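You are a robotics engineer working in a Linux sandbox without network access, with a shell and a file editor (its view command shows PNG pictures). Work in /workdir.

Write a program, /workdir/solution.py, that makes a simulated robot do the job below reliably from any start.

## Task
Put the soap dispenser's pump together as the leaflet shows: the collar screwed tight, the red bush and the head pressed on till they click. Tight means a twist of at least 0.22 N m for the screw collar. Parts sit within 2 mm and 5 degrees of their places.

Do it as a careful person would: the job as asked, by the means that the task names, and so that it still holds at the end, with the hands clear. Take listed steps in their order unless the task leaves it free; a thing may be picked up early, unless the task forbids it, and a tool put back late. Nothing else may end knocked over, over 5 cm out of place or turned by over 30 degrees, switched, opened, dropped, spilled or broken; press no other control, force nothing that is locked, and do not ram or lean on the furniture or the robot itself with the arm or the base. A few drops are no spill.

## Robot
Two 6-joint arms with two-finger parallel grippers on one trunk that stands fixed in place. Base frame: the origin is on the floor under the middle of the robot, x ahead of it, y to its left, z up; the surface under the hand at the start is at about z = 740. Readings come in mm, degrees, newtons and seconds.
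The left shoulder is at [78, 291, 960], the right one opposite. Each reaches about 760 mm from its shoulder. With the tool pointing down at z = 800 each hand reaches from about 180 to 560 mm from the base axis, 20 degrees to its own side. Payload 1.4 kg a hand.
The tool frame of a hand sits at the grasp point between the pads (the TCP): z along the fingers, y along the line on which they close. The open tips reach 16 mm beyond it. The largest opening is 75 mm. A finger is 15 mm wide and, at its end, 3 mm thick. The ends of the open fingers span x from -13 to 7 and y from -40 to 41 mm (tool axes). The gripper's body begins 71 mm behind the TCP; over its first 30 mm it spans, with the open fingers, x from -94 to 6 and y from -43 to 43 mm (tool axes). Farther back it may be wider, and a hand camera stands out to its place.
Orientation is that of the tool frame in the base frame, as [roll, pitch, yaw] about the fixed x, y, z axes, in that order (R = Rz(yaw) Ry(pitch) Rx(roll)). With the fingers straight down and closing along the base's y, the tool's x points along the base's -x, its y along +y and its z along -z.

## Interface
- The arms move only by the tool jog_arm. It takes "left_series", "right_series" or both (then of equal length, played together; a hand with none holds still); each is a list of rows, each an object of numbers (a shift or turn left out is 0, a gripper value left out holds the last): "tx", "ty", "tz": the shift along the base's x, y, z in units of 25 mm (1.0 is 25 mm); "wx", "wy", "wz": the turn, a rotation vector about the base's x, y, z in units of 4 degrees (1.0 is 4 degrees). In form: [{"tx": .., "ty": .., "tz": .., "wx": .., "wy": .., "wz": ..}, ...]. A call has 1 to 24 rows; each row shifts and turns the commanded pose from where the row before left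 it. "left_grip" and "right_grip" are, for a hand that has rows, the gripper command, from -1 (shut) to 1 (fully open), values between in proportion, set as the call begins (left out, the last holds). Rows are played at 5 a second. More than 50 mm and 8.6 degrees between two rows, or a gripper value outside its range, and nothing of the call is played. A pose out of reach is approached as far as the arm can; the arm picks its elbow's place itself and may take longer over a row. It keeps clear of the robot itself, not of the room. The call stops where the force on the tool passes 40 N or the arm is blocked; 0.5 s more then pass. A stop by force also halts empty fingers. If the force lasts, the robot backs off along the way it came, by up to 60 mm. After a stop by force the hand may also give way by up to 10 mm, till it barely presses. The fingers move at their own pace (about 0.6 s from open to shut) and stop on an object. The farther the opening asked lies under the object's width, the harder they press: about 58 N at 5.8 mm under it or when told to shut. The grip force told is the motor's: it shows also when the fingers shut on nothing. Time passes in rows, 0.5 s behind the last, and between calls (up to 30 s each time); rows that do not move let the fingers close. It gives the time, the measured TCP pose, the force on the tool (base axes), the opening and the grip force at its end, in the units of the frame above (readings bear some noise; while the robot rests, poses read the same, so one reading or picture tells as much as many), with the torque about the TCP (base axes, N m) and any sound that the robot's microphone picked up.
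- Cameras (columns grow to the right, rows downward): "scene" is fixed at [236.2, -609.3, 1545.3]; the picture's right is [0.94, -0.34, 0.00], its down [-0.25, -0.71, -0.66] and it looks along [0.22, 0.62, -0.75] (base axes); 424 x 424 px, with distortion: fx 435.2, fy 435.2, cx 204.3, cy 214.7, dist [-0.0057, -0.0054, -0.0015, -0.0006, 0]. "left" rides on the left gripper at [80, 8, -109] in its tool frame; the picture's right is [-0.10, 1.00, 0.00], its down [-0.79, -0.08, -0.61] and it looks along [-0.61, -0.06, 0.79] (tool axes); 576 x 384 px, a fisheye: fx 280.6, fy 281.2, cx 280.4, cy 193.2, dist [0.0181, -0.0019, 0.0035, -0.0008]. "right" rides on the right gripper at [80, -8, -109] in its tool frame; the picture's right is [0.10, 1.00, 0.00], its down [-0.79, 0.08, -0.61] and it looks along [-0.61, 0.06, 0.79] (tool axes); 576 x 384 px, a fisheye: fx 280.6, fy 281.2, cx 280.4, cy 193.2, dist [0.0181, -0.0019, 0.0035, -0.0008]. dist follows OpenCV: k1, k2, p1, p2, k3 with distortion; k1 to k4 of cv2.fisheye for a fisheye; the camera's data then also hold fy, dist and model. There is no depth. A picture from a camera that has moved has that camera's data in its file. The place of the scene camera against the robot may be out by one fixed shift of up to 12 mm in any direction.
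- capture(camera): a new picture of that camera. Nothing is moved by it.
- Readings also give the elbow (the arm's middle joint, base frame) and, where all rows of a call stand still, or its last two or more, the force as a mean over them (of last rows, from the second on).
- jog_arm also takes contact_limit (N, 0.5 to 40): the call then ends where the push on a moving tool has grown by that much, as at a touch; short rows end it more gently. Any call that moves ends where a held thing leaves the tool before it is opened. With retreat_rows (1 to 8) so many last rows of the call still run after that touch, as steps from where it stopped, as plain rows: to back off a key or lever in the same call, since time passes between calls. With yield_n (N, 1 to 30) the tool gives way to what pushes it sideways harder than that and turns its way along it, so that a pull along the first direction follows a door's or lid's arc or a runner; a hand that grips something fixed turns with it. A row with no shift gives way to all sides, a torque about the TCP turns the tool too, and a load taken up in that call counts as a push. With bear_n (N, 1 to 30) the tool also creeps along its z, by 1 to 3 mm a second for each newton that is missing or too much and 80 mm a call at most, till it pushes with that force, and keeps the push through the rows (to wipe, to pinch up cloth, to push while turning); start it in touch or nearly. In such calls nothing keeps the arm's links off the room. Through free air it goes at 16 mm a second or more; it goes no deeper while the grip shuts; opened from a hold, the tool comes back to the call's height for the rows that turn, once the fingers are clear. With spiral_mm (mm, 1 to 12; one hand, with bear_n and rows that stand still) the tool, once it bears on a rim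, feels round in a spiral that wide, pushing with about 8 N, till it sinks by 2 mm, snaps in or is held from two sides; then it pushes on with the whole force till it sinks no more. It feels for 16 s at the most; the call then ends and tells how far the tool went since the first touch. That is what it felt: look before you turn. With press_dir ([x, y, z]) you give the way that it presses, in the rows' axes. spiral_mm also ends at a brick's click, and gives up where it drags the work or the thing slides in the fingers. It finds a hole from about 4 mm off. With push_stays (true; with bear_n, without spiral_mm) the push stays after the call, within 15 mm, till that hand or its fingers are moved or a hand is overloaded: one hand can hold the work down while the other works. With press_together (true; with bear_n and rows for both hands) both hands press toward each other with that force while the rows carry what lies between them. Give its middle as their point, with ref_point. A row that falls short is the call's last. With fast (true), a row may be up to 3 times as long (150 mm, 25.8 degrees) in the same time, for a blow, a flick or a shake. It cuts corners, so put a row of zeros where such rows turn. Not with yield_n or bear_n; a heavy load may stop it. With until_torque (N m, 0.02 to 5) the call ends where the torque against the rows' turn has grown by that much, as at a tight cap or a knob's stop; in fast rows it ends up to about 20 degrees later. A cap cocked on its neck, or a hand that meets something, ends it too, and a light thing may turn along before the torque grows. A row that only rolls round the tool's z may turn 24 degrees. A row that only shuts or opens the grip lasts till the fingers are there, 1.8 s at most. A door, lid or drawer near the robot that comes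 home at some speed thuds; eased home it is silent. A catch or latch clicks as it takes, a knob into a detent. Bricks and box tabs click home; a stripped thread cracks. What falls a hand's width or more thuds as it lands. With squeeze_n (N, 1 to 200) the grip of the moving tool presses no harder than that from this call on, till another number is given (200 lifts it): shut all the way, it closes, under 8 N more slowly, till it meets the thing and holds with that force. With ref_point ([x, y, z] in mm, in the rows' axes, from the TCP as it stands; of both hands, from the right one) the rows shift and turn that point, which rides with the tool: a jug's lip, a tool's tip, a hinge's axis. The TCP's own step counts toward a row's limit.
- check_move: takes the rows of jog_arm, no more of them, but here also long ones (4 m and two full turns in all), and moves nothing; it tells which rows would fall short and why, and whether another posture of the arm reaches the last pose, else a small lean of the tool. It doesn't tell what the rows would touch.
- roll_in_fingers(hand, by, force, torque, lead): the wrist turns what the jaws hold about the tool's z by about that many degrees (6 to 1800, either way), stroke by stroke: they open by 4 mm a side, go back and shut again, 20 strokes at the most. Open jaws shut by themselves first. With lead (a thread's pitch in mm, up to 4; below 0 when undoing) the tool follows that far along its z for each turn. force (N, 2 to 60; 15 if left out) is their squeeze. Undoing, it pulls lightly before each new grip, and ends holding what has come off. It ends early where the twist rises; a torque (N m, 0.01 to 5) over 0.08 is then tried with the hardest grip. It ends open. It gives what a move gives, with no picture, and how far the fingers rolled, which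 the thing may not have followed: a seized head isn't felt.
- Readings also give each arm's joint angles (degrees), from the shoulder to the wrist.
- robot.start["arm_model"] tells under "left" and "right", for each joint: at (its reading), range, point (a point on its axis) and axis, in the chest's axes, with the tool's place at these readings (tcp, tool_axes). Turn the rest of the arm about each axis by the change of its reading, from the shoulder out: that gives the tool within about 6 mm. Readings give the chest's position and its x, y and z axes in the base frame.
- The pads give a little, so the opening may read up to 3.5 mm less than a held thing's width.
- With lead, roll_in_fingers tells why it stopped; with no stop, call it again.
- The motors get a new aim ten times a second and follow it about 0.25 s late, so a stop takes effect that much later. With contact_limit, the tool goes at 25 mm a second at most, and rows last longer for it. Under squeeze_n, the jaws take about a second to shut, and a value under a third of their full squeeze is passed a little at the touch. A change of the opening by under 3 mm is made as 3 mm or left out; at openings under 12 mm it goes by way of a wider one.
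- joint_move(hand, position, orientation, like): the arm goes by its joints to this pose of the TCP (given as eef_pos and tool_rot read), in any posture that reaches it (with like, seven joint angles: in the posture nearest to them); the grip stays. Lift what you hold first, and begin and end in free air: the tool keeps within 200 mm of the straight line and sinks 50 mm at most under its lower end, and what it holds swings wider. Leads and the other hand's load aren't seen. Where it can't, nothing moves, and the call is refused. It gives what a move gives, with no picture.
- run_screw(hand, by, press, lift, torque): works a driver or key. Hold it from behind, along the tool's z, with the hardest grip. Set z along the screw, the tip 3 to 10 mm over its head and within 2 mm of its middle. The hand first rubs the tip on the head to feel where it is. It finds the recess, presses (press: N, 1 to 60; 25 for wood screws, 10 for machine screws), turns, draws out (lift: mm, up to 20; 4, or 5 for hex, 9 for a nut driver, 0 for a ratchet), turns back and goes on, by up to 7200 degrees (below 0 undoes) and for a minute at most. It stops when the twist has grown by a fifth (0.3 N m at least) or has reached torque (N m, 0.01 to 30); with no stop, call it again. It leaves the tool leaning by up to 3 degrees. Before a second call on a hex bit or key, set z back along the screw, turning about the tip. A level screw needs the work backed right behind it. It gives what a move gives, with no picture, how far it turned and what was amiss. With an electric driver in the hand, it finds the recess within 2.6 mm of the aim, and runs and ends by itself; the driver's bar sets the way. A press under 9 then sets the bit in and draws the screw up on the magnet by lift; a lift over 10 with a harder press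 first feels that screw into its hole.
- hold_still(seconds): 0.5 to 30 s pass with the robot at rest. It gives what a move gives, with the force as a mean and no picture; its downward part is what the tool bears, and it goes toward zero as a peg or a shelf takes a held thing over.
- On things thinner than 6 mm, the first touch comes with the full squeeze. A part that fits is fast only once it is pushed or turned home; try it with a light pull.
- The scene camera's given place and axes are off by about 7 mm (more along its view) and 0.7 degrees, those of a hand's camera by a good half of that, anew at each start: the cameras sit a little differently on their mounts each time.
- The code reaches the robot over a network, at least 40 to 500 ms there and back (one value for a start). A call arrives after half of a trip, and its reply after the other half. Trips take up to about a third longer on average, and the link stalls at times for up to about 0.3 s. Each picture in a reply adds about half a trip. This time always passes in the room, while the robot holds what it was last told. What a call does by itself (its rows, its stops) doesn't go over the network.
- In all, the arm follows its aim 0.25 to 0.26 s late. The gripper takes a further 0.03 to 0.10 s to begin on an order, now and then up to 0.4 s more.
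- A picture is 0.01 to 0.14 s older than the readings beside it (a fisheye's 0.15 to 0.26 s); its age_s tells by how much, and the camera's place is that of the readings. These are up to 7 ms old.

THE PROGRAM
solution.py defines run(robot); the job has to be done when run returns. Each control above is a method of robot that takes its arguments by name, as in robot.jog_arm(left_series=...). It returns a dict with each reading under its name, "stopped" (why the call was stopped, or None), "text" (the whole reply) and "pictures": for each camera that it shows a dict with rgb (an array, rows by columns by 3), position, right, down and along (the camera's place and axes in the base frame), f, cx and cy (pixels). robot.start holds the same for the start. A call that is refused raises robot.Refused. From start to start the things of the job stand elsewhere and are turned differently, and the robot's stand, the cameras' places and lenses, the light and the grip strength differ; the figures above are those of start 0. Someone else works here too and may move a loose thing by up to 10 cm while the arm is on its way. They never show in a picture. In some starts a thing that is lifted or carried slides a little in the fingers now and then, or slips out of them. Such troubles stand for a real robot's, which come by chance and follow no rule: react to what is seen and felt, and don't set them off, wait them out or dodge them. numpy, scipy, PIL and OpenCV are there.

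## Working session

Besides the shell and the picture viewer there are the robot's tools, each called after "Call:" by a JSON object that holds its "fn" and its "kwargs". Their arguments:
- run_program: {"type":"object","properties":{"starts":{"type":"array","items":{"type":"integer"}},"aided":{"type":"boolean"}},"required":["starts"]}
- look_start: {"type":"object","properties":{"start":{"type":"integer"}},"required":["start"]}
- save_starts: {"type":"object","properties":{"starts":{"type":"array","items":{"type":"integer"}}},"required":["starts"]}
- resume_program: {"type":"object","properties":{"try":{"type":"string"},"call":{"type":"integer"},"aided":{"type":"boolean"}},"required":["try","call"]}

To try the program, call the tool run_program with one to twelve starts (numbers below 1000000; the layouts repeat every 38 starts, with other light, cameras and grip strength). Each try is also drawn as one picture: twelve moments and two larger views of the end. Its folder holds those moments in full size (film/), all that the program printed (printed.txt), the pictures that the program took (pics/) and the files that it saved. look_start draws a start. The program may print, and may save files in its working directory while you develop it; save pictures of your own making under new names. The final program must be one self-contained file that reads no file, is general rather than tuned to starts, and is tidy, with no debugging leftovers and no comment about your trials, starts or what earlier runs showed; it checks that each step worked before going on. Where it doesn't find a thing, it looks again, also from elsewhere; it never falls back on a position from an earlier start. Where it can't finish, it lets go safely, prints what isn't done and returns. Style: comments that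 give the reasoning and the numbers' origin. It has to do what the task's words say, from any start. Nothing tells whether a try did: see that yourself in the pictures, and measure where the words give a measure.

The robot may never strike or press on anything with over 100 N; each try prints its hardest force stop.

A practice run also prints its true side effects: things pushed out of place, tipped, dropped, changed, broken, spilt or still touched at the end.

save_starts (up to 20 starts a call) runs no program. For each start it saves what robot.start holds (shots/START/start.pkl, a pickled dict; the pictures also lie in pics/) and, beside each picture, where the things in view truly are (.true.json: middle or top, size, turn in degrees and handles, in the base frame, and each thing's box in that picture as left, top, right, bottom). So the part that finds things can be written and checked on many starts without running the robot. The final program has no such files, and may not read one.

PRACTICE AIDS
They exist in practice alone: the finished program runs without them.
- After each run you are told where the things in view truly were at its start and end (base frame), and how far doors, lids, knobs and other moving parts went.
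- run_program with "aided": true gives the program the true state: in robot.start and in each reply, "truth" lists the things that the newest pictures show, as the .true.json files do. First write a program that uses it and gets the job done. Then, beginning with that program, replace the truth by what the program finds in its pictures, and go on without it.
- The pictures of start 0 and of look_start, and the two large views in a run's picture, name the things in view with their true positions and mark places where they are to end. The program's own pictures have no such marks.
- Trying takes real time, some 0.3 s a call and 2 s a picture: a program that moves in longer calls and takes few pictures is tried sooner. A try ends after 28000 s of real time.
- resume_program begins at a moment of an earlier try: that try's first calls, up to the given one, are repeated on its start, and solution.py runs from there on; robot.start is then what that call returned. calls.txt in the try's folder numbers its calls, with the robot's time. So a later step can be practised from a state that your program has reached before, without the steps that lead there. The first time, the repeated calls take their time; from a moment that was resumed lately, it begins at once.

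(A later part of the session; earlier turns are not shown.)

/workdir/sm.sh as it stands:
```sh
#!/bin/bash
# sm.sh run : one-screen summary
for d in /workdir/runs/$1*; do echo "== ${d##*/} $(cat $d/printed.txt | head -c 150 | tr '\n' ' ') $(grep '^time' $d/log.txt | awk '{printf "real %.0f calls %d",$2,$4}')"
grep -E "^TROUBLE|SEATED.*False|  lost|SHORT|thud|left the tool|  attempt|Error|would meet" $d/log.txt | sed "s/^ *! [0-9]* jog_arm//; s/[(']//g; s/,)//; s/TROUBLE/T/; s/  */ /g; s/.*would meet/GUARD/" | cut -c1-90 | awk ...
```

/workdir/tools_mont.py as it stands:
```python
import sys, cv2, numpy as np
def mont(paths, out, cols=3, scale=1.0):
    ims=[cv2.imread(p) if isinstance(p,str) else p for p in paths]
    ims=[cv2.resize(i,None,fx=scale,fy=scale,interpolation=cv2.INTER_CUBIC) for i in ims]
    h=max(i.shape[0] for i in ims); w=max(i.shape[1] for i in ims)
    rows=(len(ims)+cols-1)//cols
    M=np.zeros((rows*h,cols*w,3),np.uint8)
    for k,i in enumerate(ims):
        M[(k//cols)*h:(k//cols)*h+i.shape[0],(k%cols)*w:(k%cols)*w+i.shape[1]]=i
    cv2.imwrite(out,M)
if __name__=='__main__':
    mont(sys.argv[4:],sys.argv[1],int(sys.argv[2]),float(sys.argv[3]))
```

Call:
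{"fn": "run_program", "kwargs": {"starts": [108,109,110,111,112,113,130,131], "aided": true}}

```text
start 108: the program ran to its end; ended at 905 s after 587 calls; force stops 0; side effects: none; picture: runs/052_start108/film.png
truly, at the start (base frame, mm): soap dispenser middle [544.0, 17.0, 811.0], turned -159.0 degrees; seal ring middle [414.0, 18.0, 745.0], turned -115.0 degrees; pump barrel middle [556.0, 268.0, 753.0], turned 97.0 degrees; dip tube middle [438.0, -343.0, 789.0], turned -89.0 degrees; pump spring middle [359.0, -122.0, 758.0], turned 150.0 degrees; pump piston middle [436.0, -279.0, 785.0], turned -89.0 degrees; guide bush middle [366.0, 208.0, 747.0], turned -72.0 degrees; screw collar middle [532.0, -110.0, 751.0], turned 134.0 degrees; pump head middle [373.0, 283.0, 753.0], turned 148.0 degrees; drying board middle [435.0, -215.0, 777.0], turned -89.0 degrees; drying board middle [455.0, 200.0, 771.0], turned -90.0 degrees
truly, at the end (base frame, mm): soap dispenser middle [332.0, -26.0, 811.0], turned 178.0 degrees; pump barrel middle [331.0, -26.0, 858.0], turned 34.0 degrees; pump piston middle [331.0, -26.0, 903.0], turned -49.0 degrees; guide bush middle [331.0, -26.0, 900.0], turned -116.0 degrees; screw collar middle [332.0, -26.0, 880.0], turned 136.0 degrees; pump head middle [343.0, -30.0, 937.0], turned 70.0 degrees; drying board middle [435.0, -215.0, 777.0], turned -89.0 degrees; drying board middle [455.0, 200.0, 771.0], turned -90.0 degrees
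The pump is put together.

start 109: the program ran to its end; ended at 1049 s after 552 calls; force stops 0; side effects: none; picture: runs/052_start109/film.png
truly, at the start (base frame, mm): soap dispenser middle [545.0, 10.0, 811.0], turned -115.0 degrees; seal ring middle [409.0, -287.0, 751.0], turned 138.0 degrees; pump barrel middle [293.0, 45.0, 780.0], turned -2.0 degrees; dip tube middle [463.0, -348.0, 789.0], turned -91.0 degrees; valve ball middle [381.0, 347.0, 746.0], turned 116.0 degrees; pump spring middle [373.0, -229.0, 758.0], turned -55.0 degrees; pump piston middle [463.0, -284.0, 785.0], turned -91.0 degrees; guide bush middle [445.0, 32.0, 747.0], turned 169.0 degrees; screw collar middle [558.0, -215.0, 751.0], turned -60.0 degrees; pump head middle [547.0, 260.0, 753.0], turned 82.0 degrees; drying board middle [348.0, 178.0, 771.0], turned -87.0 degrees; drying board middle [464.0, -220.0, 777.0], turned -91.0 degrees
truly, at the end (base frame, mm): soap dispenser middle [359.0, -11.0, 811.0], turned -100.0 degrees; pump barrel middle [358.0, -11.0, 858.0], turned -32.0 degrees; pump piston middle [358.0, -11.0, 903.0], turned -44.0 degrees; guide bush middle [358.0, -11.0, 900.0], turned 162.0 degrees; screw collar middle [359.0, -11.0, 880.0], turned -21.0 degrees; pump head middle [366.0, -21.0, 937.0], turned 38.0 degrees; drying board middle [348.0, 178.0, 771.0], turned -87.0 degrees; drying board middle [464.0, -220.0, 777.0], turned -91.0 degrees
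The pump is put together.

start 110: the program ran to its end; ended at 921 s after 583 calls; force stops 0; side effects: none; picture: runs/052_start110/film.png
truly, at the start (base frame, mm): soap dispenser middle [461.0, 66.0, 811.0], turned -171.0 degrees; seal ring middle [667.0, -278.0, 745.0], turned 117.0 degrees; pump barrel middle [423.0, 217.0, 780.0], turned -133.0 degrees; dip tube middle [505.0, -298.0, 789.0], turned -90.0 degrees; pump spring middle [443.0, -246.0, 758.0], turned -107.0 degrees; pump piston middle [505.0, -234.0, 785.0], turned -90.0 degrees; guide bush middle [589.0, 340.0, 759.0], turned 13.0 degrees; screw collar middle [411.0, -101.0, 751.0], turned 176.0 degrees; pump head middle [549.0, 49.0, 753.0], turned 169.0 degrees; drying board middle [584.0, 254.0, 771.0], turned -79.0 degrees
truly, at the end (base frame, mm): soap dispenser middle [357.0, 0.0, 811.0], turned 170.0 degrees; pump barrel middle [358.0, 0.0, 858.0], turned -171.0 degrees; pump piston middle [358.0, 0.0, 903.0], turned -53.0 degrees; guide bush middle [358.0, 0.0, 900.0], turned -19.0 degrees; screw collar middle [357.0, 0.0, 880.0], turned -171.0 degrees; pump head middle [358.0, 13.0, 937.0], turned 179.0 degrees; drying board middle [505.0, -170.0, 777.0], turned -90.0 degrees; drying board middle [583.0, 254.0, 771.0], turned -78.0 degrees
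The pump is put together.

start 111: the program ran to its end; ended at 1014 s after 522 calls; force stops 0; side effects: none; picture: runs/052_start111/film.png
truly, at the start (base frame, mm): soap dispenser middle [390.0, -4.0, 811.0], turned -179.0 degrees; seal ring middle [516.0, 74.0, 745.0], turned -8.0 degrees; pump barrel middle [465.0, 168.0, 780.0], turned -51.0 degrees; dip tube middle [551.0, -338.0, 789.0], turned -84.0 degrees; pump spring middle [607.0, 55.0, 758.0], turned 62.0 degrees; pump piston middle [544.0, -274.0, 785.0], turned -84.0 degrees; guide bush middle [603.0, -10.0, 747.0], turned -16.0 degrees; screw collar middle [430.0, -271.0, 751.0], turned -107.0 degrees; pump head middle [462.0, 414.0, 753.0], turned 100.0 degrees; drying board middle [403.0, 240.0, 771.0], turned -92.0 degrees
truly, at the end (base frame, mm): soap dispenser middle [389.0, -5.0, 811.0], turned -180.0 degrees; pump barrel middle [389.0, -4.0, 858.0], turned -81.0 degrees; pump piston middle [389.0, -4.0, 903.0], turned -52.0 degrees; guide bush middle [389.0, -4.0, 900.0], turned -2.0 degrees; screw collar middle [389.0, -5.0, 880.0], turned -75.0 degrees; pump head middle [399.0, -13.0, 937.0], turned 47.0 degrees; drying board middle [403.0, 240.0, 771.0], turned -92.0 degrees; drying board middle [538.0, -211.0, 777.0], turned -84.0 degrees
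The pump is put together.

start 112: the program ran to its end; ended at 949 s after 644 calls; force stops 0; side effects: none; picture: runs/052_start112/film.png
truly, at the start (base frame, mm): soap dispenser middle [431.0, -108.0, 811.0], turned 3.0 degrees; seal ring middle [466.0, -285.0, 757.0], turned 93.0 degrees; pump barrel middle [432.0, 113.0, 780.0], turned -14.0 degrees; dip tube middle [493.0, -467.0, 789.0], turned -91.0 degrees; pump spring middle [588.0, -127.0, 758.0], turned -92.0 degrees; pump piston middle [494.0, -403.0, 785.0], turned -91.0 degrees; guide bush middle [585.0, -327.0, 747.0], turned -60.0 degrees; screw collar middle [561.0, -489.0, 751.0], turned -52.0 degrees; pump head middle [605.0, 207.0, 753.0], turned 42.0 degrees; drying board middle [495.0, -339.0, 777.0], turned -91.0 degrees; drying board middle [505.0, 100.0, 771.0], turned -90.0 degrees
truly, at the end (base frame, mm): soap dispenser middle [341.0, -6.0, 811.0], turned 31.0 degrees; pump barrel middle [341.0, -6.0, 858.0], turned -40.0 degrees; pump piston middle [341.0, -6.0, 903.0], turned -45.0 degrees; guide bush middle [341.0, -6.0, 900.0], turned -28.0 degrees; screw collar middle [341.0, -6.0, 880.0], turned 11.0 degrees; pump head middle [343.0, -18.0, 937.0], turned 8.0 degrees; drying board middle [494.0, -339.0, 777.0], turned -91.0 degrees; drying board middle [505.0, 100.0, 771.0], turned -90.0 degrees
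The pump is put together.

start 113: the program ran to its end; ended at 1726 s after 872 calls; force stops 0; side effects: none; picture: runs/052_start113/film.png
truly, at the start (base frame, mm): soap dispenser middle [550.0, 259.0, 811.0], turned -170.0 degrees; seal ring middle [528.0, -65.0, 757.0], turned 42.0 degrees; pump barrel middle [487.0, 469.0, 780.0], turned -54.0 degrees; dip tube middle [482.0, -249.0, 789.0], turned -91.0 degrees; valve ball middle [544.0, 316.0, 746.0], turned 21.0 degrees; pump spring middle [467.0, -309.0, 758.0], turned -82.0 degrees; pump piston middle [483.0, -185.0, 785.0], turned -91.0 degrees; guide bush middle [520.0, 83.0, 747.0], turned -88.0 degrees; screw collar middle [437.0, 90.0, 751.0], turned 104.0 degrees; pump head middle [351.0, 338.0, 753.0], turned -90.0 degrees; drying board middle [484.0, -121.0, 777.0], turned -91.0 degrees; drying board middle [418.0, 284.0, 771.0], turned -96.0 degrees
truly, at the end (base frame, mm): soap dispenser middle [352.0, 2.0, 811.0], turned 144.0 degrees; seal ring middle [300.0, 259.0, 745.0], turned -49.0 degrees; pump barrel middle [487.0, 469.0, 780.0], turned -54.0 degrees; dip tube middle [482.0, -249.0, 789.0], turned -91.0 degrees; valve ball middle [544.0, 316.0, 746.0], turned 21.0 degrees; pump spring middle [467.0, -309.0, 758.0], turned -82.0 degrees; pump piston middle [483.0, -185.0, 785.0], turned -91.0 degrees; guide bush middle [520.0, 83.0, 747.0], turned -88.0 degrees; screw collar middle [437.0, 90.0, 751.0], turned 104.0 degrees; pump head middle [351.0, 338.0, 753.0], turned -90.0 degrees; drying board middle [418.0, 284.0, 771.0], turned -96.0 degrees; drying board middle [484.0, -121.0, 777.0], turned -91.0 degrees
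Gave up, as the ring is not where it was.  Not done: put the ring in; put the barrel in; put the tube in; put the ball in; put the spring in; put the piston in; put the bush in; put the collar in; screw the collar tight; put the head in.

start 130: the program ran to its end; ended at 1084 s after 651 calls; force stops 0; side effects: none; picture: runs/052_start130/film.png
truly, at the start (base frame, mm): soap dispenser middle [532.0, 15.0, 811.0], turned -86.0 degrees; seal ring middle [415.0, -35.0, 745.0], turned -110.0 degrees; pump barrel middle [460.0, 367.0, 780.0], turned 98.0 degrees; dip tube middle [460.0, -398.0, 789.0], turned -90.0 degrees; valve ball middle [367.0, 272.0, 746.0], turned 18.0 degrees; pump spring middle [534.0, -378.0, 758.0], turned -132.0 degrees; pump piston middle [461.0, -334.0, 785.0], turned -90.0 degrees; guide bush middle [366.0, -207.0, 747.0], turned -112.0 degrees; screw collar middle [498.0, -209.0, 763.0], turned 11.0 degrees; pump head middle [378.0, 24.0, 753.0], turned -91.0 degrees; drying board middle [461.0, -270.0, 777.0], turned -90.0 degrees; drying board middle [455.0, 200.0, 771.0], turned -90.0 degrees
truly, at the end (base frame, mm): soap dispenser middle [325.0, -52.0, 811.0], turned -111.0 degrees; pump barrel middle [325.0, -52.0, 858.0], turned 14.0 degrees; pump piston middle [325.0, -52.0, 903.0], turned -67.0 degrees; guide bush middle [325.0, -52.0, 900.0], turned -99.0 degrees; screw collar middle [325.0, -52.0, 880.0], turned 27.0 degrees; pump head middle [312.0, -48.0, 937.0], turned -108.0 degrees; drying board middle [461.0, -270.0, 777.0], turned -90.0 degrees; drying board middle [455.0, 200.0, 771.0], turned -90.0 degrees
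The pump is put together.

start 131: the program ran to its end; ended at 1296 s after 837 calls; force stops 0; side effects: none; picture: runs/052_start131/film.png
truly, at the start (base frame, mm): soap dispenser middle [665.0, 121.0, 811.0], turned 171.0 degrees; seal ring middle [545.0, -71.0, 745.0], turned -108.0 degrees; pump barrel middle [574.0, 306.0, 780.0], turned 30.0 degrees; dip tube middle [436.0, -361.0, 789.0], turned -89.0 degrees; valve ball middle [416.0, 261.0, 746.0], turned 103.0 degrees; pump spring middle [398.0, -238.0, 770.0], turned 34.0 degrees; pump piston middle [435.0, -297.0, 785.0], turned -89.0 degrees; guide bush middle [577.0, 89.0, 747.0], turned 138.0 degrees; screw collar middle [365.0, -419.0, 751.0], turned -32.0 degrees; pump head middle [492.0, 336.0, 753.0], turned -2.0 degrees; drying board middle [434.0, -233.0, 777.0], turned -89.0 degrees; drying board middle [505.0, 150.0, 771.0], turned -90.0 degrees
truly, at the end (base frame, mm): soap dispenser middle [349.0, -8.0, 811.0], turned 146.0 degrees; pump barrel middle [348.0, -7.0, 858.0], turned -9.0 degrees; pump piston middle [348.0, -7.0, 903.0], turned -39.0 degrees; guide bush middle [348.0, -7.0, 900.0], turned 114.0 degrees; screw collar middle [349.0, -8.0, 880.0], turned 30.0 degrees; pump head middle [335.0, -7.0, 937.0], turned -90.0 degrees; drying board middle [434.0, -233.0, 777.0], turned -89.0 degrees; drying board middle [505.0, 150.0, 771.0], turned -90.0 degrees
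The pump is put together.
```

```bash
cd /workdir && ./sm.sh 052 10;  f(){ grep -v "fit long\|File\|fit short\|fit bottle\|\^\|^ *[a-z_]*(.*$" | sed 's/  */ /g' | cut -c1-130; }; awk '/CHECKPOINT ring/,0' runs/052_start113/log.txt | f | awk '/look #/{l=$2; next}{print l, $0}' | head -120
```

```text
== 052_start108 The pump is put together.  real 1063 calls 587
== 052_start109 The pump is put together.  real 1064 calls 552
== 052_start110 The pump is put together.  real 1029 calls 583
   1x SEATED bush False
== 052_start111 The pump is put together.  real 1061 calls 522
== 052_start112 The pump is put together.  real 1216 calls 644
== 052_start113 Gave up, as the ring is not where it was.  Not done: put the ring in; put the barrel in; put the tube in; put the ball in; put the spring in; put the  real 1244 calls 872
   1x  None | heard: thud
   2x SEATED ring False
   4x T ring the fingers did not close on the ring
   4x T ring the ring is not where it was
   1x SHORT right [67.92 55.5 66.67 15.16 7.14 8.35] [67.85 56.69 67.29 16.02 7.09 8.43] [ 8.79 
   1x  attempt back_off the right arm fell short of its aim
   1x T ring a place is out of reach of the left arm
== 052_start130 The pump is put together.  real 1283 calls 651
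   1x T collar no hand can get at the collar
== 052_start131 The pump is put together.  real 1323 calls 837
   1x SHORT right [-5.33 61.25 64.11 0.62 -7.38 -1.92] [-5.16 59.61 62.09 -1.7 -7.66 -1.4 ] [ 8.
   4x T spring the right arm fell short of its aim
   1x SHORT right [-5.33 61.24 64.07 0.52 -7.33 -1.99] [-5.38 60.02 62.8 -1.57 -7.48 -1.61] [ 8.
   1x SHORT right [-5.33 61.24 64.07 0.52 -7.33 -1.99] [-5.28 60.2 63.57 -1.5 -7.41 -2.01] [ 8.8
   2x T spring the spring is not to be found
   1x SHORT right [-3.1 69.67 44.29 12.25 11.35 11.26] [-3.12 68.16 43.45 11.03 11.47 11.51] [ 9
   1x SEATED spring False
 CHECKPOINT ring call 58 real 159 cpu 35
#24  try ring [525.36 -63.66 752. ] 0.59 0.0 -> 1.0 0.94 0.58
#24  locate ring 2 0.94
#24  fit ring 227 share 0.95 surprise 0.6 [ 0.72 -0.8 -0.64 -0.05 0.17 0.15]
#24  ring belief [525.76 -64.35 756.94] tilt 0.0 sd [1.35 1.24 0.46] truth [528.0, -65.0, 757.0] 0 [752.0, 762.0]
#24 grasp ring right cost 2.7 opening 21 pitch 15
#25  fit ring 193 share 0.96 surprise 1.0 [ 0.46 0.58 -1.35 0.17 -0.01 -0.32]
#26  fit ring 207 share 0.98 surprise 1.7 [-0.38 0.43 -0.63 0.08 0.13 -0.2 ]
#27  fit ring 215 share 0.93 surprise 0.7 [-0.03 -0.08 0.47 -0.08 -0.01 0.12]
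#27  at grip True [ 0.51 0.62 0.05 -0.05 0.15 -0.22]
#27  shut 6.2 26.9
#28  fit ring 202 share 0.55 surprise 4.0 [ 6.33 2.98 -2.93 3.15 -1.71 -3.28]
#28  fit ring* 197 share 0.55 surprise 5.1 [ 8.32 3.98 -7.12 2.33 2.83 0.55]
#28  fit ring* 192 share 0.65 surprise 3.5 [ 10.77 4.19 -10.29 -1.84 3.03 -4.19]
#28  in hand ring lean 19 tips 14.9 opening 6.2 [ -0.76 -13.52 33.4 ]
#30  still ring 192 share 0.62 was 0.65 moved 0.24
#31  fit ring 125 share 0.34 surprise 3.8 [-1.25 -0.55 3.17 -3.74 0.29 -0.53]
#31  in hand ring lean 19 tips 14.9 opening 6.0 [ -0.76 -13.52 33.4 ]
#32  still ring 196 share 0.66 was 0.65 moved 0.41
#33  fit ring 115 share 0.38 surprise 3.5 [-1.84 -0.24 4.23 -1.93 1. -0.72]
#34  still ring 194 share 0.64 was 0.65 moved 0.40
#35  fit ring 114 share 0.38 surprise 3.4 [-2.25 0.1 4.17 -1.08 1.6 -0.87]
#35  lined up 0.6 [0.29 0.75 4.25] tilt 0.6
#35  dipped [-0.9 -0.61 -2.55] [-2. -1.5 -0.7]
#35  in [-0.9 -0.61 0.95] [-2. -1.5 -0.7]
#36  fit ring 116 share 0.36 surprise 5.0 [-1.12 2.8 4.82 1.19 1.18 -0.48]
#36  ! 95 jog_arm None | heard: thud
#37  fit ring 101 share 0.00 surprise 3.3 [-0.04 1.6 -3.78 -1.61 0.08 0.12]
#37  fit ring* 101 share 0.00 surprise 2.9 [-0.02 1.46 -3.82 -1.61 0.08 0.1 ]
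#37  fit ring* 102 share 0.00 surprise 1.6 [ 0.05 1.95 -3.76 -1.67 0.1 0.11]
#38  fit ring 180 share 0.00 surprise 2.6 [-1.01 -0.54 -2.8 -0.13 0.48 -0.18]
#38  fit ring* 180 share 0.00 surprise 2.4 [-1. -0.52 -2.85 -0.1 0.53 -0.15]
#38  fit ring* 177 share 0.00 surprise 1.3 [-1.18 -0.59 -2.75 -0.23 0.76 -0.05]
#38  seated ring [False, False] [ 0.01 0. 136.83] tilt 0.1
#38 SEATED ring False
#38  bottle belief [349.83 1.73 811.71] tilt 0.1 sd [1.2 1.21 0.36] truth [352.0, 2.0, 811.0] 0 [740.0, 882.0]
#39  fit ring 103 share 0.00 surprise 3.4 [-0.45 1.79 -3.84 -1.57 -0.28 0.11]
#39  fit ring* 103 share 0.00 surprise 3.0 [-0.38 1.59 -3.91 -1.59 -0.28 0.1 ]
#39  fit ring* 103 share 0.00 surprise 1.5 [-0.15 1.14 -4.08 -1.66 -0.32 0.04]
#40  fit ring 179 share 0.00 surprise 2.9 [-0.95 -0.67 -3.08 -0.01 0.34 -0.2 ]
#40  fit ring* 179 share 0.00 surprise 2.5 [-0.95 -0.67 -3.1 0. 0.38 -0.16]
#40  fit ring* 177 share 0.00 surprise 1.3 [-1.09 -0.78 -2.97 -0.14 0.47 -0.05]
#40  seated ring [False, False] [ 0.01 0. 136.83] tilt 0.1
#40 SEATED ring False
#40  bottle belief [349.82 1.74 811.73] tilt 0.1 sd [1.2 1.21 0.36] truth [352.0, 2.0, 811.0] 0 [740.0, 882.0]
#52  try ring [236. -82.39 740. ] 0.47 0.0 -> 1.0 0.76 0.51
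#52  try ring [237.24 -80.25 746.05] 0.34 30.0 -> 11.0 0.81 0.52
#52  try ring [238.85 -87.75 756.77] 0.37 150.0 -> 173.0 0.77 0.52
#52  try ring [236. -82.39 749.9 ] 0.46 180.0 -> 178.0 0.76 0.51
#52  search ring 0.81 [236.85 -81.75 741.68] 11.0
#54  try ring [234.88 -84.2 740. ] 0.49 0.0 -> 1.0 0.70 0.45
#54  try ring [236.12 -80.44 746.05] 0.36 30.0 -> 42.0 0.62 0.37
#54  try ring [232.03 -87.95 756.77] 0.38 150.0 -> 177.0 0.87 0.55
#54  try ring [234.88 -80.98 749.9 ] 0.49 180.0 -> 178.0 0.86 0.55
#54  locate ring 2 0.87
#54  fit ring 223 share 0.90 surprise 2.9 [-0.32 -1.05 1.11 1.83 -2.32 1.65]
#54  ring belief [235.88 -82.46 744.96] tilt 179.9 sd [1.08 1.24 0.48] truth [239.0, -83.0, 745.0] 180 [740.0, 750.0]
#54 grasp ring left cost 2.7 opening 21 pitch 140
#55  fit ring 212 share 0.93 surprise 2.3 [-0.19 1.52 -1.08 -1.2 -0.54 -3.16]
#56  fit ring 216 share 0.88 surprise 2.5 [-0.3 1. -1.08 -1.07 -0.83 -1.34]
#57  fit ring 226 share 0.91 surprise 1.5 [-0.14 0.46 -0.22 -0.75 -0.58 -0.94]
#57  at grip False [ 2.78 0.89 -0.11 3.18 1.16 3.04]
#57  shut 3.1 15.6
#58  fit ring 209 share 0.38 surprise 7.5 [11. -5.21 -3.25 0.58 11.68 3.55]
#58  fit ring* 208 share 0.40 surprise 7.9 [13.4 -8.79 -2.07 -0.91 15.86 0.34]
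#58  fit ring* 186 share 0.36 surprise 8.9 [ 33.56 -15.92 7.2 -12.56 5.71 21.47]
#59  fit ring 200 share 0.57 surprise 6.9 [ 7.27 -5.77 -4.45 -6.61 11.61 5.29]
#59  fit ring* 191 share 0.64 surprise 8.4 [ 13.12 -10.5 -1.56 -8.87 18.14 15.9 ]
#59  fit ring* 193 share 0.45 surprise 4.9 [ 16.13 -9. 2.96 -23.01 7.4 16.32]
#60  fit ring 200 share 0.59 surprise 6.7 [ 6.42 -5.02 -4.95 -6.32 10.46 4.85]
#60  fit ring* 193 share 0.59 surprise 7.3 [10.82 -8.44 -2.9 -7.71 14.81 -1.35]
#60  fit ring* 195 share 0.44 surprise 5.4 [ 18.46 -11.64 2.83 -22. 10.14 0.47]
#60  down [298.09 247.69 762.59] tilt 101 [-0.7 0.1 5. ]
#62  try ring [287.41 262.22 749.9 ] 0.44 180.0 -> 180.0 0.90 0.67
#62  try ring [285.82 262.39 740. ] 0.41 0.0 -> 0.0 0.73 0.55
#62  try ring [285.82 264. 749.9 ] 0.58 180.0 -> 180.0 0.91 0.68
#62  locate ring 2 0.91
#62  fit ring 354 share 0.94 surprise 1.0 [ 0.6 -0.43 -1.37 0.07 0.02 -0.16]
#62  ring belief [285.37 262.91 745.05] tilt 180.0 sd [1.21 1.01 0.46] truth [287.0, 262.0, 745.0] 180 [740.0, 750.0]
#62 grasp ring right cost 3.6 opening 21 pitch 140
#63  fit ring 211 share 0.91 surprise 2.5 [ 0.96 3.26 0.42 -0.86 -0.12 0.02]
#64  fit ring 210 share 0.91 surprise 1.2 [ 0.61 -0.48 -0.69 0.61 0.47 -0.03]
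#65  fit ring 214 share 0.86 surprise 1.9 [-0.14 -1.29 -0.52 0.68 0.57 0.06]
#65  at grip True [-0.54 -0.5 0.66 -0.57 0.63 -0.81]
#65  shut 7.7 23.1
#66  fit ring 206 share 0.83 surprise 2.5 [-1.65 -0.44 -2.49 -5.42 6.81 -3.51]
#66  in hand ring lean 139 tips -0.2 opening 7.6 [-0.42 10.44 7.56]
#67  still ring 204 share 0.85 was 0.83 moved 0.38
#67 grasp ring left cost 9.2 opening 15 pitch 15
#68  fit ring 190 share 0.96 surprise 3.1 [-2.49 1.17 -3.03 -1.72 0.38 -0.44]
#69  fit ring 206 share 0.93 surprise 2.7 [-0.89 1.01 -1.92 -0.19 0.87 -0.38]
#70  fit ring 219 share 0.86 surprise 2.5 [-1.29 0.91 -1.56 -0.17 0.92 -0.42]
#70  at grip True [ 0.08 -0.49 0.51 -0.28 -0.12 4.14]
#70  shut 0.7 0.1
#70 TROUBLE ('ring',) the fingers did not close on the ring
#71  still ring 208 share 0.28 was 0.83 moved 0.52
#71  fit ring 215 share 0.29 surprise 3.1 [ 1.24 -1.74 -1.12 0.79 1.6 0.03]
#71  fit ring* 191 share 0.48 surprise 4.7 [-3.04 2.61 -2.49 -7.08 0.05 -0.36]
#71  fit ring* 189 share 0.43 surprise 2.0 [-5.04 -2.49 0.84 -0.21 8.62 -4.12]
#72  still ring 213 share 0.32 was 0.83 moved 0.49
#72  fit ring 214 share 0.30 surprise 3.2 [-0.02 -0.49 -0.69 0.21 1.3 0.07]
#72  fit ring* 192 share 0.47 surprise 5.1 [-3.61 3.59 -1.99 -7.45 1.82 -0.3 ]
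#72  fit ring* 198 share 0.19 surprise 3.6 [-8.68 -4.74 4.21 8.95 14.47 0.82]
#73  still ring 209 share 0.31 was 0.83 moved 0.30
#73  fit ring 213 share 0.31 surprise 4.1 [-0.54 0.24 -0.23 0.7 2.09 0.08]
#73  fit ring* 191 share 0.48 surprise 5.3 [-3.41 3.43 -1.96 -8.5 2.7 -0.32]
#73  fit ring* 167 share 0.59 surprise 6.6 [-16.7 19.92 10.7 -2.51 15.29 4.46]
#73  down [ 361.64 -205.96 761.21] tilt 105 [-3.8 -0.6 5.7]
#75  try ring [ 351.85 -220.1 749.9 ] 0.50 180.0 -> 179.0 0.86 0.66
#75  try ring [ 351.82 -222. 749.9 ] 0.58 180.0 -> 179.0 0.85 0.66
#75  locate ring 2 0.86
#75  fit ring 332 share 0.88 surprise 1.3 [-0.17 0.05 0.19 -0.09 -0.48 0.65]
#75  ring belief [ 351.6 -221.38 744.92] tilt 179.9 sd [1.2 0.84 0.46] truth [355.0, -221.0, 745.0] 180 [740.0, 750.0]
#75 grasp ring right cost 4.1 opening 21 pitch 140
#76  fit ring 207 share 0.91 surprise 1.7 [-0.91 1.6 -0.16 -0.25 0.18 -0.65]
#77  fit ring 211 share 0.90 surprise 2.5 [ 0.86 0.12 -0.68 1.08 1.15 -0.74]
#78  fit ring 219 share 0.84 surprise 1.3 [-0.16 0.37 0.14 0.48 0.69 -0.52]
#78  at grip True [-0.55 0.32 0.39 -0.34 0.06 -0.58]
#78  shut 8.0 26.2
#79  fit ring 212 share 0.56 surprise 3.2 [ 2.69 1.12 -3.54 4.34 -7.11 3.35]
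```

```bash
cd /workdir && python3 - <<'E'
import glob
from tools_mont import mont
d='/workdir/runs/052_start113/ov/'
mont([d+'%03d.jpg'%k for k in (27,28,31,35,36,57,58,66,70,71,78,79)],'/workdir/tmp/m.png',4,0.7)
E
cat src/c_parts.py
```

```text
# ======================================================================================
# The things of the job, each with its foot at z = 0.  Their measures come from fitting these
# shapes to close pictures of them.
# ======================================================================================

SHAPES = {
    'ring': [Round('orange', [(11.3, 0), (12.1, 0), (12.9, 2), (12.9, 5.9), (16.4, 5.9), (16.4, 9.9), (11.3, 9.9)])],
    'barrel': [Round('white', [(4, 0), (8.7, 0), (10.8, 4), (10.8, 68.7), (16, 68.7), (16, 71.8), (10.8, 71.8),
                               (10.8, 80.2), (8.75, 80.2), (8.75, 6), (4, 2)])],
    'tube': [Round('yellow', [(0, 0), (3, 0), (3, 60), (8.1, 60), (8.1, 70), (6.5, 70), (2, 64), (0, 64)])],
    'ball': [Round('blue', [(6 * np.sin(a), 6 - 6 * np.cos(a)) for a in np.linspace(0, np.pi, 19)])],
    'spring': [cup('steel', 8, 0, 0, 36)],
    'piston': [Round('grey', [(0, 0), (7.45, 0), (8.25, 0.8), (8.25, 11.3), (7.45, 12.1), (4.7, 12.1), (4.7, 65.2),
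                              (3.3, 66.6), (0, 66.6)])],
    'bush': [Round('crimson', [(6.3, 0), (7.3, 0), (8.2, 2), (8.2, 6), (10.6, 6), (10.6, 15.1), (5.3, 15.1), (5.3, 9)])],
    'collar': [Round('teal', [(17.5, 0), (20.6, 0), (20.6, 22.5), (11.7, 22.5), (11.7, 20.4), (17.5, 20.4)])],
    'head': [Round('teal', [(5, 0), (7.8, 0), (7.8, 11.8), (15.9, 15.6), (15.9, 24.5), (12.6, 25.8), (0, 25.8), (0, 12), (5, 12)]),
             Block('teal', [(x, side * y, z) for x, y in ((13, 6.6), (41.1, 3.55)) for side in (1, -1) for z in (17.3, 22.7)])],
    'bottle': [Round('green', [(0, 0), (28, 0), (30, 2), (30, 34.2), (0, 34.2)]),
               cup('teal', 30.1, 0, 34.2, 89.2),
               Round('green', [(0, 89.2), (30, 89.2), (30, 105.7), (16.5, 124.2), (16.5, 142), (13.25, 142), (13.25, 100), (0, 100)])],
    # The two drying boards with their holders and pegs, and the leaflet on its stand.
    'long': [box('wood', (-160, 160), (-44.2, 44.2), (0, 12), 2), cup('wood', 7, 4, 12, 74, (128, 0, 0)),
             cup('wood', 11.8, 9.3, 12, 20, (64, 0, 0)), cup('wood', 16.3, 13.8, 12, 19.6), cup('wood', 5.3, 0, 12, 25.6, (-64, 0, 0))],
    'short': [box('wood', (-128, 128), (-44.2, 44.2), (0, 12), 2), cup('wood', 13.7, 11.2, 12, 62, (-96, 0, 0)),
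              cup('wood', 5, 3, 12, 18, (-32, 0, 0)), cup('wood', 4.4, 0, 12, 31.4, (32, 0, 0)), cup('wood', 11.3, 8.8, 12, 20, (96, 0, 0))],
    'leaflet': [Block('white', [(x, y, z) for y in (-210, 210) for x, z in ((0, 0), (193, 0), (133, 265))], 4)]}


def gripper(opening):
    """The fingers (a tip and a root each) and, last, the body behind them, in the tool's frame.
    A section gives z, the edge towards the camera and the far edge (x), inner and outer face (y)."""
    sections = [(15.1, 6.9, -5.9, -0.1, 2.6), (-12.9, 7.9, -29.6, 0.7, 6.8), (-58, 9.5, -67.8, 2.1, 23.7)]
    rings = [[(near, inner, z), (near, outer, z), (far, inner, z), (far, inner + 2, z)]
             for z, near, far, inner, outer in sections]
    fingers = [Block('black', (np.array(a + b) + [0, opening / 2, 0]) * [1, side, 1])
               for a, b in zip(rings, rings[1:]) for side in (1, -1)]
    reach = max(45, opening / 2 + 26)
    return fingers + [box('black', (-94, 11), (-reach, reach), (-130, -53), 20)]
```

View /workdir/tmp/m.png

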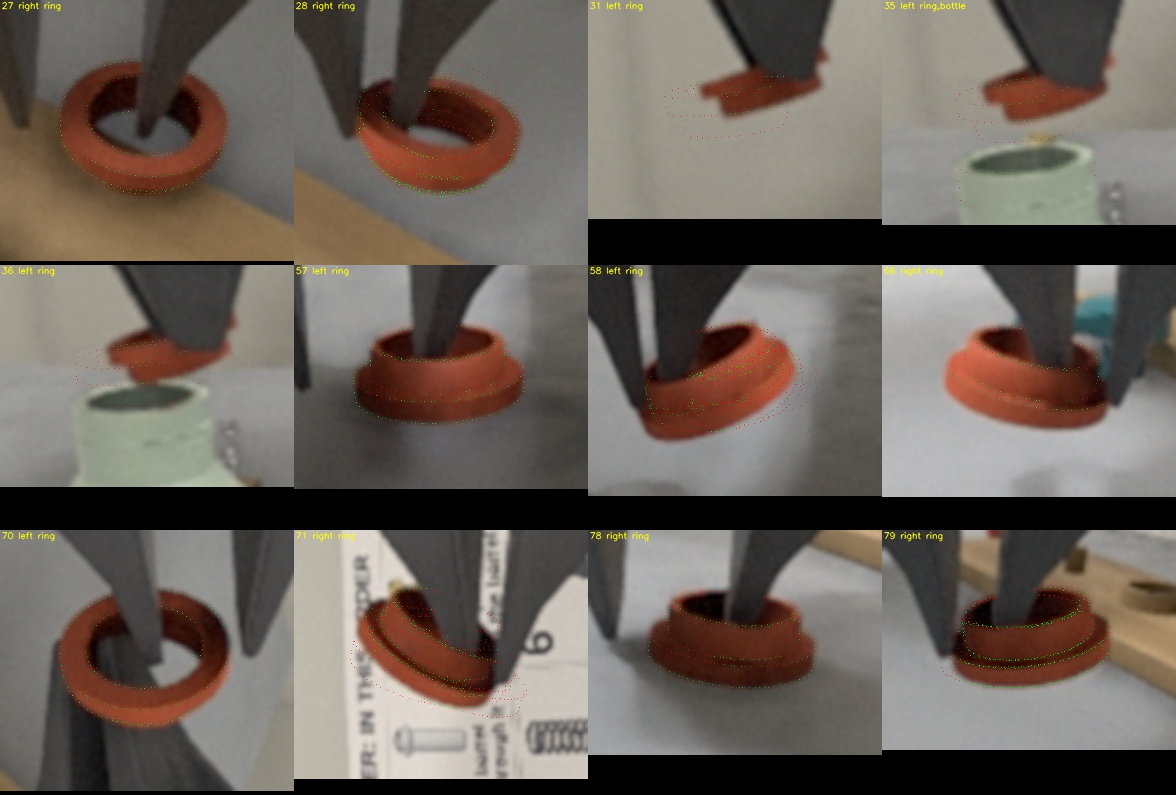

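```bash
cd /workdir && cat src/d_view.py; cat tools_replay.py | cut -c1-220
```

```text
# ======================================================================================
# Pictures, and fitting a known shape to one.
# ======================================================================================

# Colours as the hand cameras see them beside the grey table: hue, its play, and the least
# saturation; for the pale and dark ones, the range of brightness (the table has 100).
HUES = {'crimson': (1, 4, 0.55), 'orange': (10.5, 4, 0.55), 'wood': (33, 5, 0.35),
        'yellow': (45.5, 4.5, 0.35), 'teal': (184, 14, 0.22), 'blue': (223, 12, 0.4)}
GREYS = {'green': (30, 300), 'white': (28, 300), 'grey': (25, 70), 'black': (1, 48)}


def ramp(x, zero, one):
    return np.clip((x - zero) / (one - zero), 0, 1)


def disc(size):
    return cv2.getStructuringElement(cv2.MORPH_ELLIPSE, (size, size))


class View:
    """A hand camera's picture, scaled so that the grey table reads 100 in every channel."""

    def __init__(self, picture, table_grey):
        self.rgb = (picture['rgb'] * (100 / np.asarray(table_grey))).astype(np.float32)
        self.focal = np.array([picture['f'], picture['fy']])
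        self.centre = np.array([picture['cx'], picture['cy']])
        self.bend = np.r_[np.asarray(picture['dist'])[::-1], 1]
        self.soft = cv2.GaussianBlur(self.rgb, (0, 0), 0.8)
        self.light = self.rgb.mean(2)
        self.chroma = (self.rgb @ np.exp(2j * np.pi * np.arange(3) / 3) / (self.light + 8)).astype(np.complex64)
        self.maps = {}

    def pixel(self, points):
        off = norm(points[..., :2]) + 1e-9
        theta = np.arctan2(off, points[..., 2])
        scale = theta * np.polyval(self.bend, theta ** 2) / off
        return self.centre + self.focal * points[..., :2] * scale[..., None]

    def ray(self, pixels):
        m = (np.asarray(pixels, float) - self.centre) / self.focal
        theta = bent = norm(m) + 1e-9
        for _ in range(5):
            theta = bent / np.polyval(self.bend, theta ** 2)
        return np.concatenate([m * (np.sin(theta) / bent)[..., None], np.cos(theta)[..., None]], -1)

    def shows(self, pixels, border=4):
        """Inside the frame and the lens's circle."""
        size = np.array(self.rgb.shape[1::-1])
        return (((pixels > border) & (pixels < size - 1 - border)).all(-1)
                & (norm(pixels - self.centre) < 285 - border))

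    def wires(self):
        """The spring mirrors its surroundings and has no colour of its own.  This gives a view
        that is bright wherever the picture is full of lines under five pixels wide."""
        if 'wires' not in self.maps:
            light = np.log(self.soft.mean(2) + 25)
            thin = cv2.morphologyEx(light, cv2.MORPH_CLOSE, disc(5)) - cv2.morphologyEx(light, cv2.MORPH_OPEN, disc(5))
            busy = cv2.GaussianBlur(cv2.morphologyEx(ramp(thin, 0.02, 0.07), cv2.MORPH_CLOSE, disc(7)), (0, 0), 1.0)
            view = self.maps['wires'] = copy.copy(self)
            view.rgb = view.soft = np.dstack([40 * busy] * 3)
            view.maps = {'steel': busy, 'wires': view}
        return self.maps['wires']

    def likeness(self, colour):
        """For each pixel, 0 to 1: how well it matches a colour, in light or in shade."""
        if colour not in self.maps:
            strength = np.abs(self.chroma)
            if colour in HUES:
                hue, play, least = HUES[colour]
                turned = self.chroma * np.exp(-1j * np.radians(hue))
                like = (ramp(turned.real, 0.55 * least, least)
                        * ramp(np.abs(np.angle(turned, deg=True)), 1.7 * play, play))
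            else:
                # Warm and cool light shift greys along the hue of 38 degrees; green lies across that.
                green = (self.chroma * np.exp(-1j * np.radians(128))).real
                dark, bright = GREYS[colour]
                like = (ramp(self.light, 0.7 * dark, dark) * ramp(self.light, 1.3 * bright, bright)
                        * ramp(strength, 0.35, 0.22)
                        * (ramp(green, 0.03, 0.07) if colour == 'green' else ramp(green, 0.1, 0.06)))
            self.maps[colour] = like.astype(np.float32)
        return self.maps[colour]


def sample(image, pixels, how=cv2.INTER_LINEAR):
    return cv2.remap(image, pixels.astype(np.float32), None, how, borderMode=cv2.BORDER_REPLICATE)


def square(steps):
    return np.stack(np.meshgrid(steps, steps, indexing='ij'), -1).reshape(-1, 2)


def on_rim(rows):
    return norm(rows[:, OUTWARD]) > 0


class Outline:
    """The points of a body's outline that a view shows, about `spacing` pixels apart.
    T is the body's pose and `others` lists (solids, pose), all in the camera's frame.
    `trusted` picks the rows of the outline to use."""

    def __init__(self, view, solids, T, others=(), spacing=2.0, trusted=None):
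        eye = inverse(T)[:3, 3]
        parts = [solid.outline(eye) for solid in solids]
        rows = np.vstack(parts)
        colours = np.repeat([solid.colour for solid in solids], [len(part) for part in parts])
        P = carry(T, rows[:, PLACE])
        length = rows[:, LENGTH] * norm(np.cross(rows[:, ALONG] @ T[:3, :3].T, unit(P)))
        covered = np.cumsum(length / norm(P) * view.focal[0] * (1 if trusted is None else trusted(rows)))
        self.spacing = max(spacing, covered[-1] * spacing / 1200)       # long outlines are thinned
        keep = np.diff((covered / self.spacing).astype(int), prepend=0) > 0
        keep[keep] = ~hidden(P[keep], np.zeros(3), [(solids, T)])
        self.whole = keep.sum()
        keep[keep] = view.shows(view.pixel(P[keep])) & ~hidden(P[keep], np.zeros(3), others)
        self.view, self.rows, self.colours = view, rows[keep], colours[keep]
        self.on_rim = on_rim(self.rows)
        self.count = keep.sum()

    def project(self, T):
        """Pixels, their normals (out of the body), and how a nudge of T moves them that way."""
        view, local, R = self.view, self.rows[:, PLACE], T[:3, :3]
        P = carry(T, local)
        pixels = view.pixel(P)
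        J = np.stack([view.pixel(P + 1e-3 * axis) - pixels for axis in R.T], -1) * 1e3
        along = unit(np.einsum('nij,nj->ni', J, self.rows[:, ALONG]))
        normals = along[:, ::-1] * [1, -1]
        outward = np.einsum('nij,nj->ni', J, self.rows[:, OUTWARD])
        normals *= np.where(np.sum(normals * outward, 1) < 0, -1, 1)[:, None]
        by_shift = np.einsum('ni,nij->nj', normals, J)
        return pixels, normals, np.c_[by_shift, np.radians(np.cross(local, by_shift))]

    def likeness(self, pixels):
        """How well the pixels (one row per point) match the colour of each point's solid."""
        out = np.zeros(pixels.shape[:2], np.float32)
        for colour in set(self.colours):
            mine = self.colours == colour
            out[mine] = sample(self.view.likeness(colour), pixels[mine])
        return out

    def edges(self, pixels, normals, reach):
        """Edges in the picture across each point: their offsets, and how much each looks like ours."""
        t = np.arange(-reach - 2, reach + 2.1, 0.5)
        line = pixels[:, None] + normals[:, None] * t[:, None]
        aside = (normals[:, ::-1] * [-1, 1])[:, None]
        rgb = sum(sample(self.view.rgb, line + k * aside, cv2.INTER_CUBIC) for k in (-1, 0, 1)) / 3
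        step = norm(rgb[:, 2:] - rgb[:, :-2])
        before, here, after = step[:, 2:-4], step[:, 3:-3], step[:, 4:-2]
        offsets = t[4:-4] + 0.25 * np.clip((before - after) / np.minimum(before - 2 * here + after, -1e-6), -1, 1)
        like = self.likeness(line)
        colour = np.where(self.on_rim[:, None], like[:, :-8], np.minimum(like[:, :-8], like[:, 8:]))
        # Grain gives steps of up to 4 per pixel; a step of 8 counts half.
        worth = ((here >= before) & (here > after)) * here ** 2 / (here ** 2 + 8 ** 2)
        return offsets, worth * (0.1 + 0.9 * colour)

    def match(self, pixels, normals, shifts, reach=1.2, each=False):
        """For each shift in the picture, how well the outline then lies on edges of its colour,
        give or take `reach` pixels."""
        at, n = pixels[:, None] + shifts, normals[:, None]
        aside = n[..., ::-1] * [-1, 1]
        soft = self.view.soft
        across, along = (norm(sample(soft, at + reach * d) - sample(soft, at - reach * d)) for d in (n, aside))
        colour = 0.1 + 0.9 * self.likeness(at - max(reach, 2) * n)
        score = np.maximum(across - along, 0) / (across + 12) * colour
        return score if each else score.mean(0)

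    def search(self, T, reach):
        """The best shift within `reach` pixels."""
        stride = 1 if reach < 14 else 2
        shifts = square(np.arange(-(reach // stride), reach // stride + 1) * stride)
        score = self.match(*self.project(T)[:2], shifts) * (1 - 0.15 * (norm(shifts) / reach) ** 2)
        return shifts[score.argmax()]


def misfit(solid, points, eye):
    """How far errors of the model, blur and shading may lead a fit astray, as a covariance in the
    body's own axes.  A round body is symmetric about the plane through its axis and the eye, so
    they mostly act within that plane."""
    if not isinstance(solid, Round):
        return spread(0.15, 0.15, 0.15, 0.1, 0.1, 0.1)
    middle = points[:, 2].mean() * EZ
    sight = eye - middle
    side, none = unit(np.cross(EZ, sight)), np.zeros(3)
    modes = np.array([np.r_[0.35 * EZ, none], np.r_[0.012 * sight, none], np.r_[none, 1.0 * side],
                      np.r_[0.1 * side, none], np.r_[none, 0.3 * unit(sight)]]) @ adjoint(pose(middle)).T
    return modes.T @ modes


def discounted(info, pull, slack):
    """A measurement's information and pull, if it bears a further error of covariance `slack`."""
    discount = np.linalg.inv(np.eye(6) + info @ slack)
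    return discount @ info, discount @ pull


class Fit:
    """A body's pose in a view, from a guess with covariance `doubt` (in the body's own axes).

    It holds the pose T; what the picture alone says of the nudge from the guess (`info`, `pull`,
    as Belief.learn takes them); the `count` of outline points in sight; the `share` of them that
    lie on an edge; and the `surprise`, in standard deviations, of the pose found."""

    # Blur and shading move all edges of a body alike, which no number of points averages out:
    # by about this many pixels sideways, downward and out of the body.
    COMMON = np.array([0.15, 0.15, 0.5])
    # The spring's outline is lost in any clutter behind it, and the pale bottle's on the table.
    # So fewer of their points are found, and these less exactly.
    USUAL, COARSE = {'steel': 0.5, 'green': 0.85}, {'steel': 2.5, 'green': 2.0}

    def __init__(self, view, solids, guess, doubt, others=(), trusted=None):
        self.T, self.share, self.count, self.surprise = guess, 0.0, 0, np.inf
        coarse = self.COARSE.get(solids[0].colour, 1)
        if solids[0].colour == 'steel':
            view, trusted = view.wires(), on_rim
        outline = Outline(view, solids, guess, others, 4.0, trusted)
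        if outline.count < 4:
            return
        slack = misfit(solids[0], outline.rows[:, PLACE], inverse(guess)[:3, 3]) * coarse ** 2
        doubt = doubt + slack + spread(0.05, 0.05, 0.05, 0.05, 0.05, 0.05)
        prior = np.linalg.inv(doubt)
        _, normals, J = outline.project(guess)
        play = np.sqrt(np.sum(J @ doubt * J, 1).max())
        if play > 1.2:
            shift = outline.search(guess, int(min(3 * play + 1, 40)))
            left = np.linalg.inv(J.T @ J + prior)
            self.T = nudge(guess, left @ J.T @ (normals @ shift))
            bend = J - normals @ np.linalg.lstsq(normals, J, rcond=None)[0]
            play = np.sqrt(np.sum(bend @ doubt * bend, 1).mean())
        start = np.clip(1.5 * play, 1.2, 5)
        # Each point is drawn to the edges near it; `blur` says how near, and shrinks.
        blurs = [*np.geomspace(start, 0.7, 3 + int(2 * start)), 0.7, 0.7]
        for k, blur in enumerate(blurs):
            if k % 3 == 0:
                outline = Outline(view, solids, self.T, others, 2.0, trusted)
                if outline.count < 8:
                    return
            pixels, normals, J = outline.project(self.T)
            offsets, worth = outline.edges(pixels, normals, int(2 * blur + 2))
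            worth = worth * np.exp(-0.5 * (offsets / blur) ** 2)
            total = worth.sum(1)
            self.found = total / (total + 0.15)
            misses = np.sum(worth * offsets, 1) / (total + 1e-9) + J @ gap(guess, self.T)
            A = np.c_[J, normals, outline.on_rim]
            weighed = A.T * self.found / (0.5 * coarse) ** 2
            H, g = weighed @ A, weighed @ misses
            # Till the last round the outline has to stay on the edges, so they get no common shift.
            common = self.COMMON * (coarse if k == len(blurs) - 1 else 0.01)
            drop = H[:6, 6:] @ np.linalg.inv(H[6:, 6:] + np.diag(common ** -2))
            self.info, self.pull = H[:6, :6] - drop @ H[6:, :6], g[:6] - drop @ g[6:]
            step = np.linalg.solve(self.info + prior, self.pull)
            self.T = nudge(guess, step)
        self.info, self.pull = discounted(self.info, self.pull, slack)
        self.outline, self.count = outline, outline.count
        self.share = np.average(self.found > 0.5, weights=0.2 + outline.on_rim) / self.USUAL.get(solids[0].colour, 1)
        self.surprise = np.sqrt(step @ prior @ step)

    def closeness(self):
        pixels, normals, _ = self.outline.project(self.T)
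        rim = self.outline.on_rim
        return np.average(self.outline.match(pixels, normals, np.zeros((1, 2)), each=True)[:, 0], weights=0.01 + rim)
"exec after load(): saved looks of a run"
import json,re,glob,os
def looks(d):
    pics=sorted([f for f in glob.glob(d+'/pics/*.png') if not os.path.basename(f).startswith('000')],key=lambda f:int(os.path.basename(f).split('_')[0]))
    return {int(f[-7:-4]):(f,pics[int(f[-7:-4])-1]) for f in sorted(glob.glob(d+'/ov/*.pkl')) if int(f[-7:-4])<=len(pics)}
def saved(pair):
    s=pickle.load(open(pair[0],'rb')); p=json.load(open(pair[1][:-4]+'.json')); p['rgb']=cv2.imread(pair[1])[:,:,::-1].copy()
    s['view']=View(p,s['grey']); back=inverse(s['camera'])
    s['blockers']=lambda n:[(SHAPES[m],back@T) for m,T in s['things'].items() if m!=n]+[(gripper(o),back@T) for T,o in s['tools'].values()]
    return s
def peers(d):
    k=None
    for l in open(d+'/log.txt'):
        m=re.search(r'look #(\d+)',l)
        if m: k=int(m[1])
        if l.split()[:1]==['peer']: yield k,l.split()[1]
```

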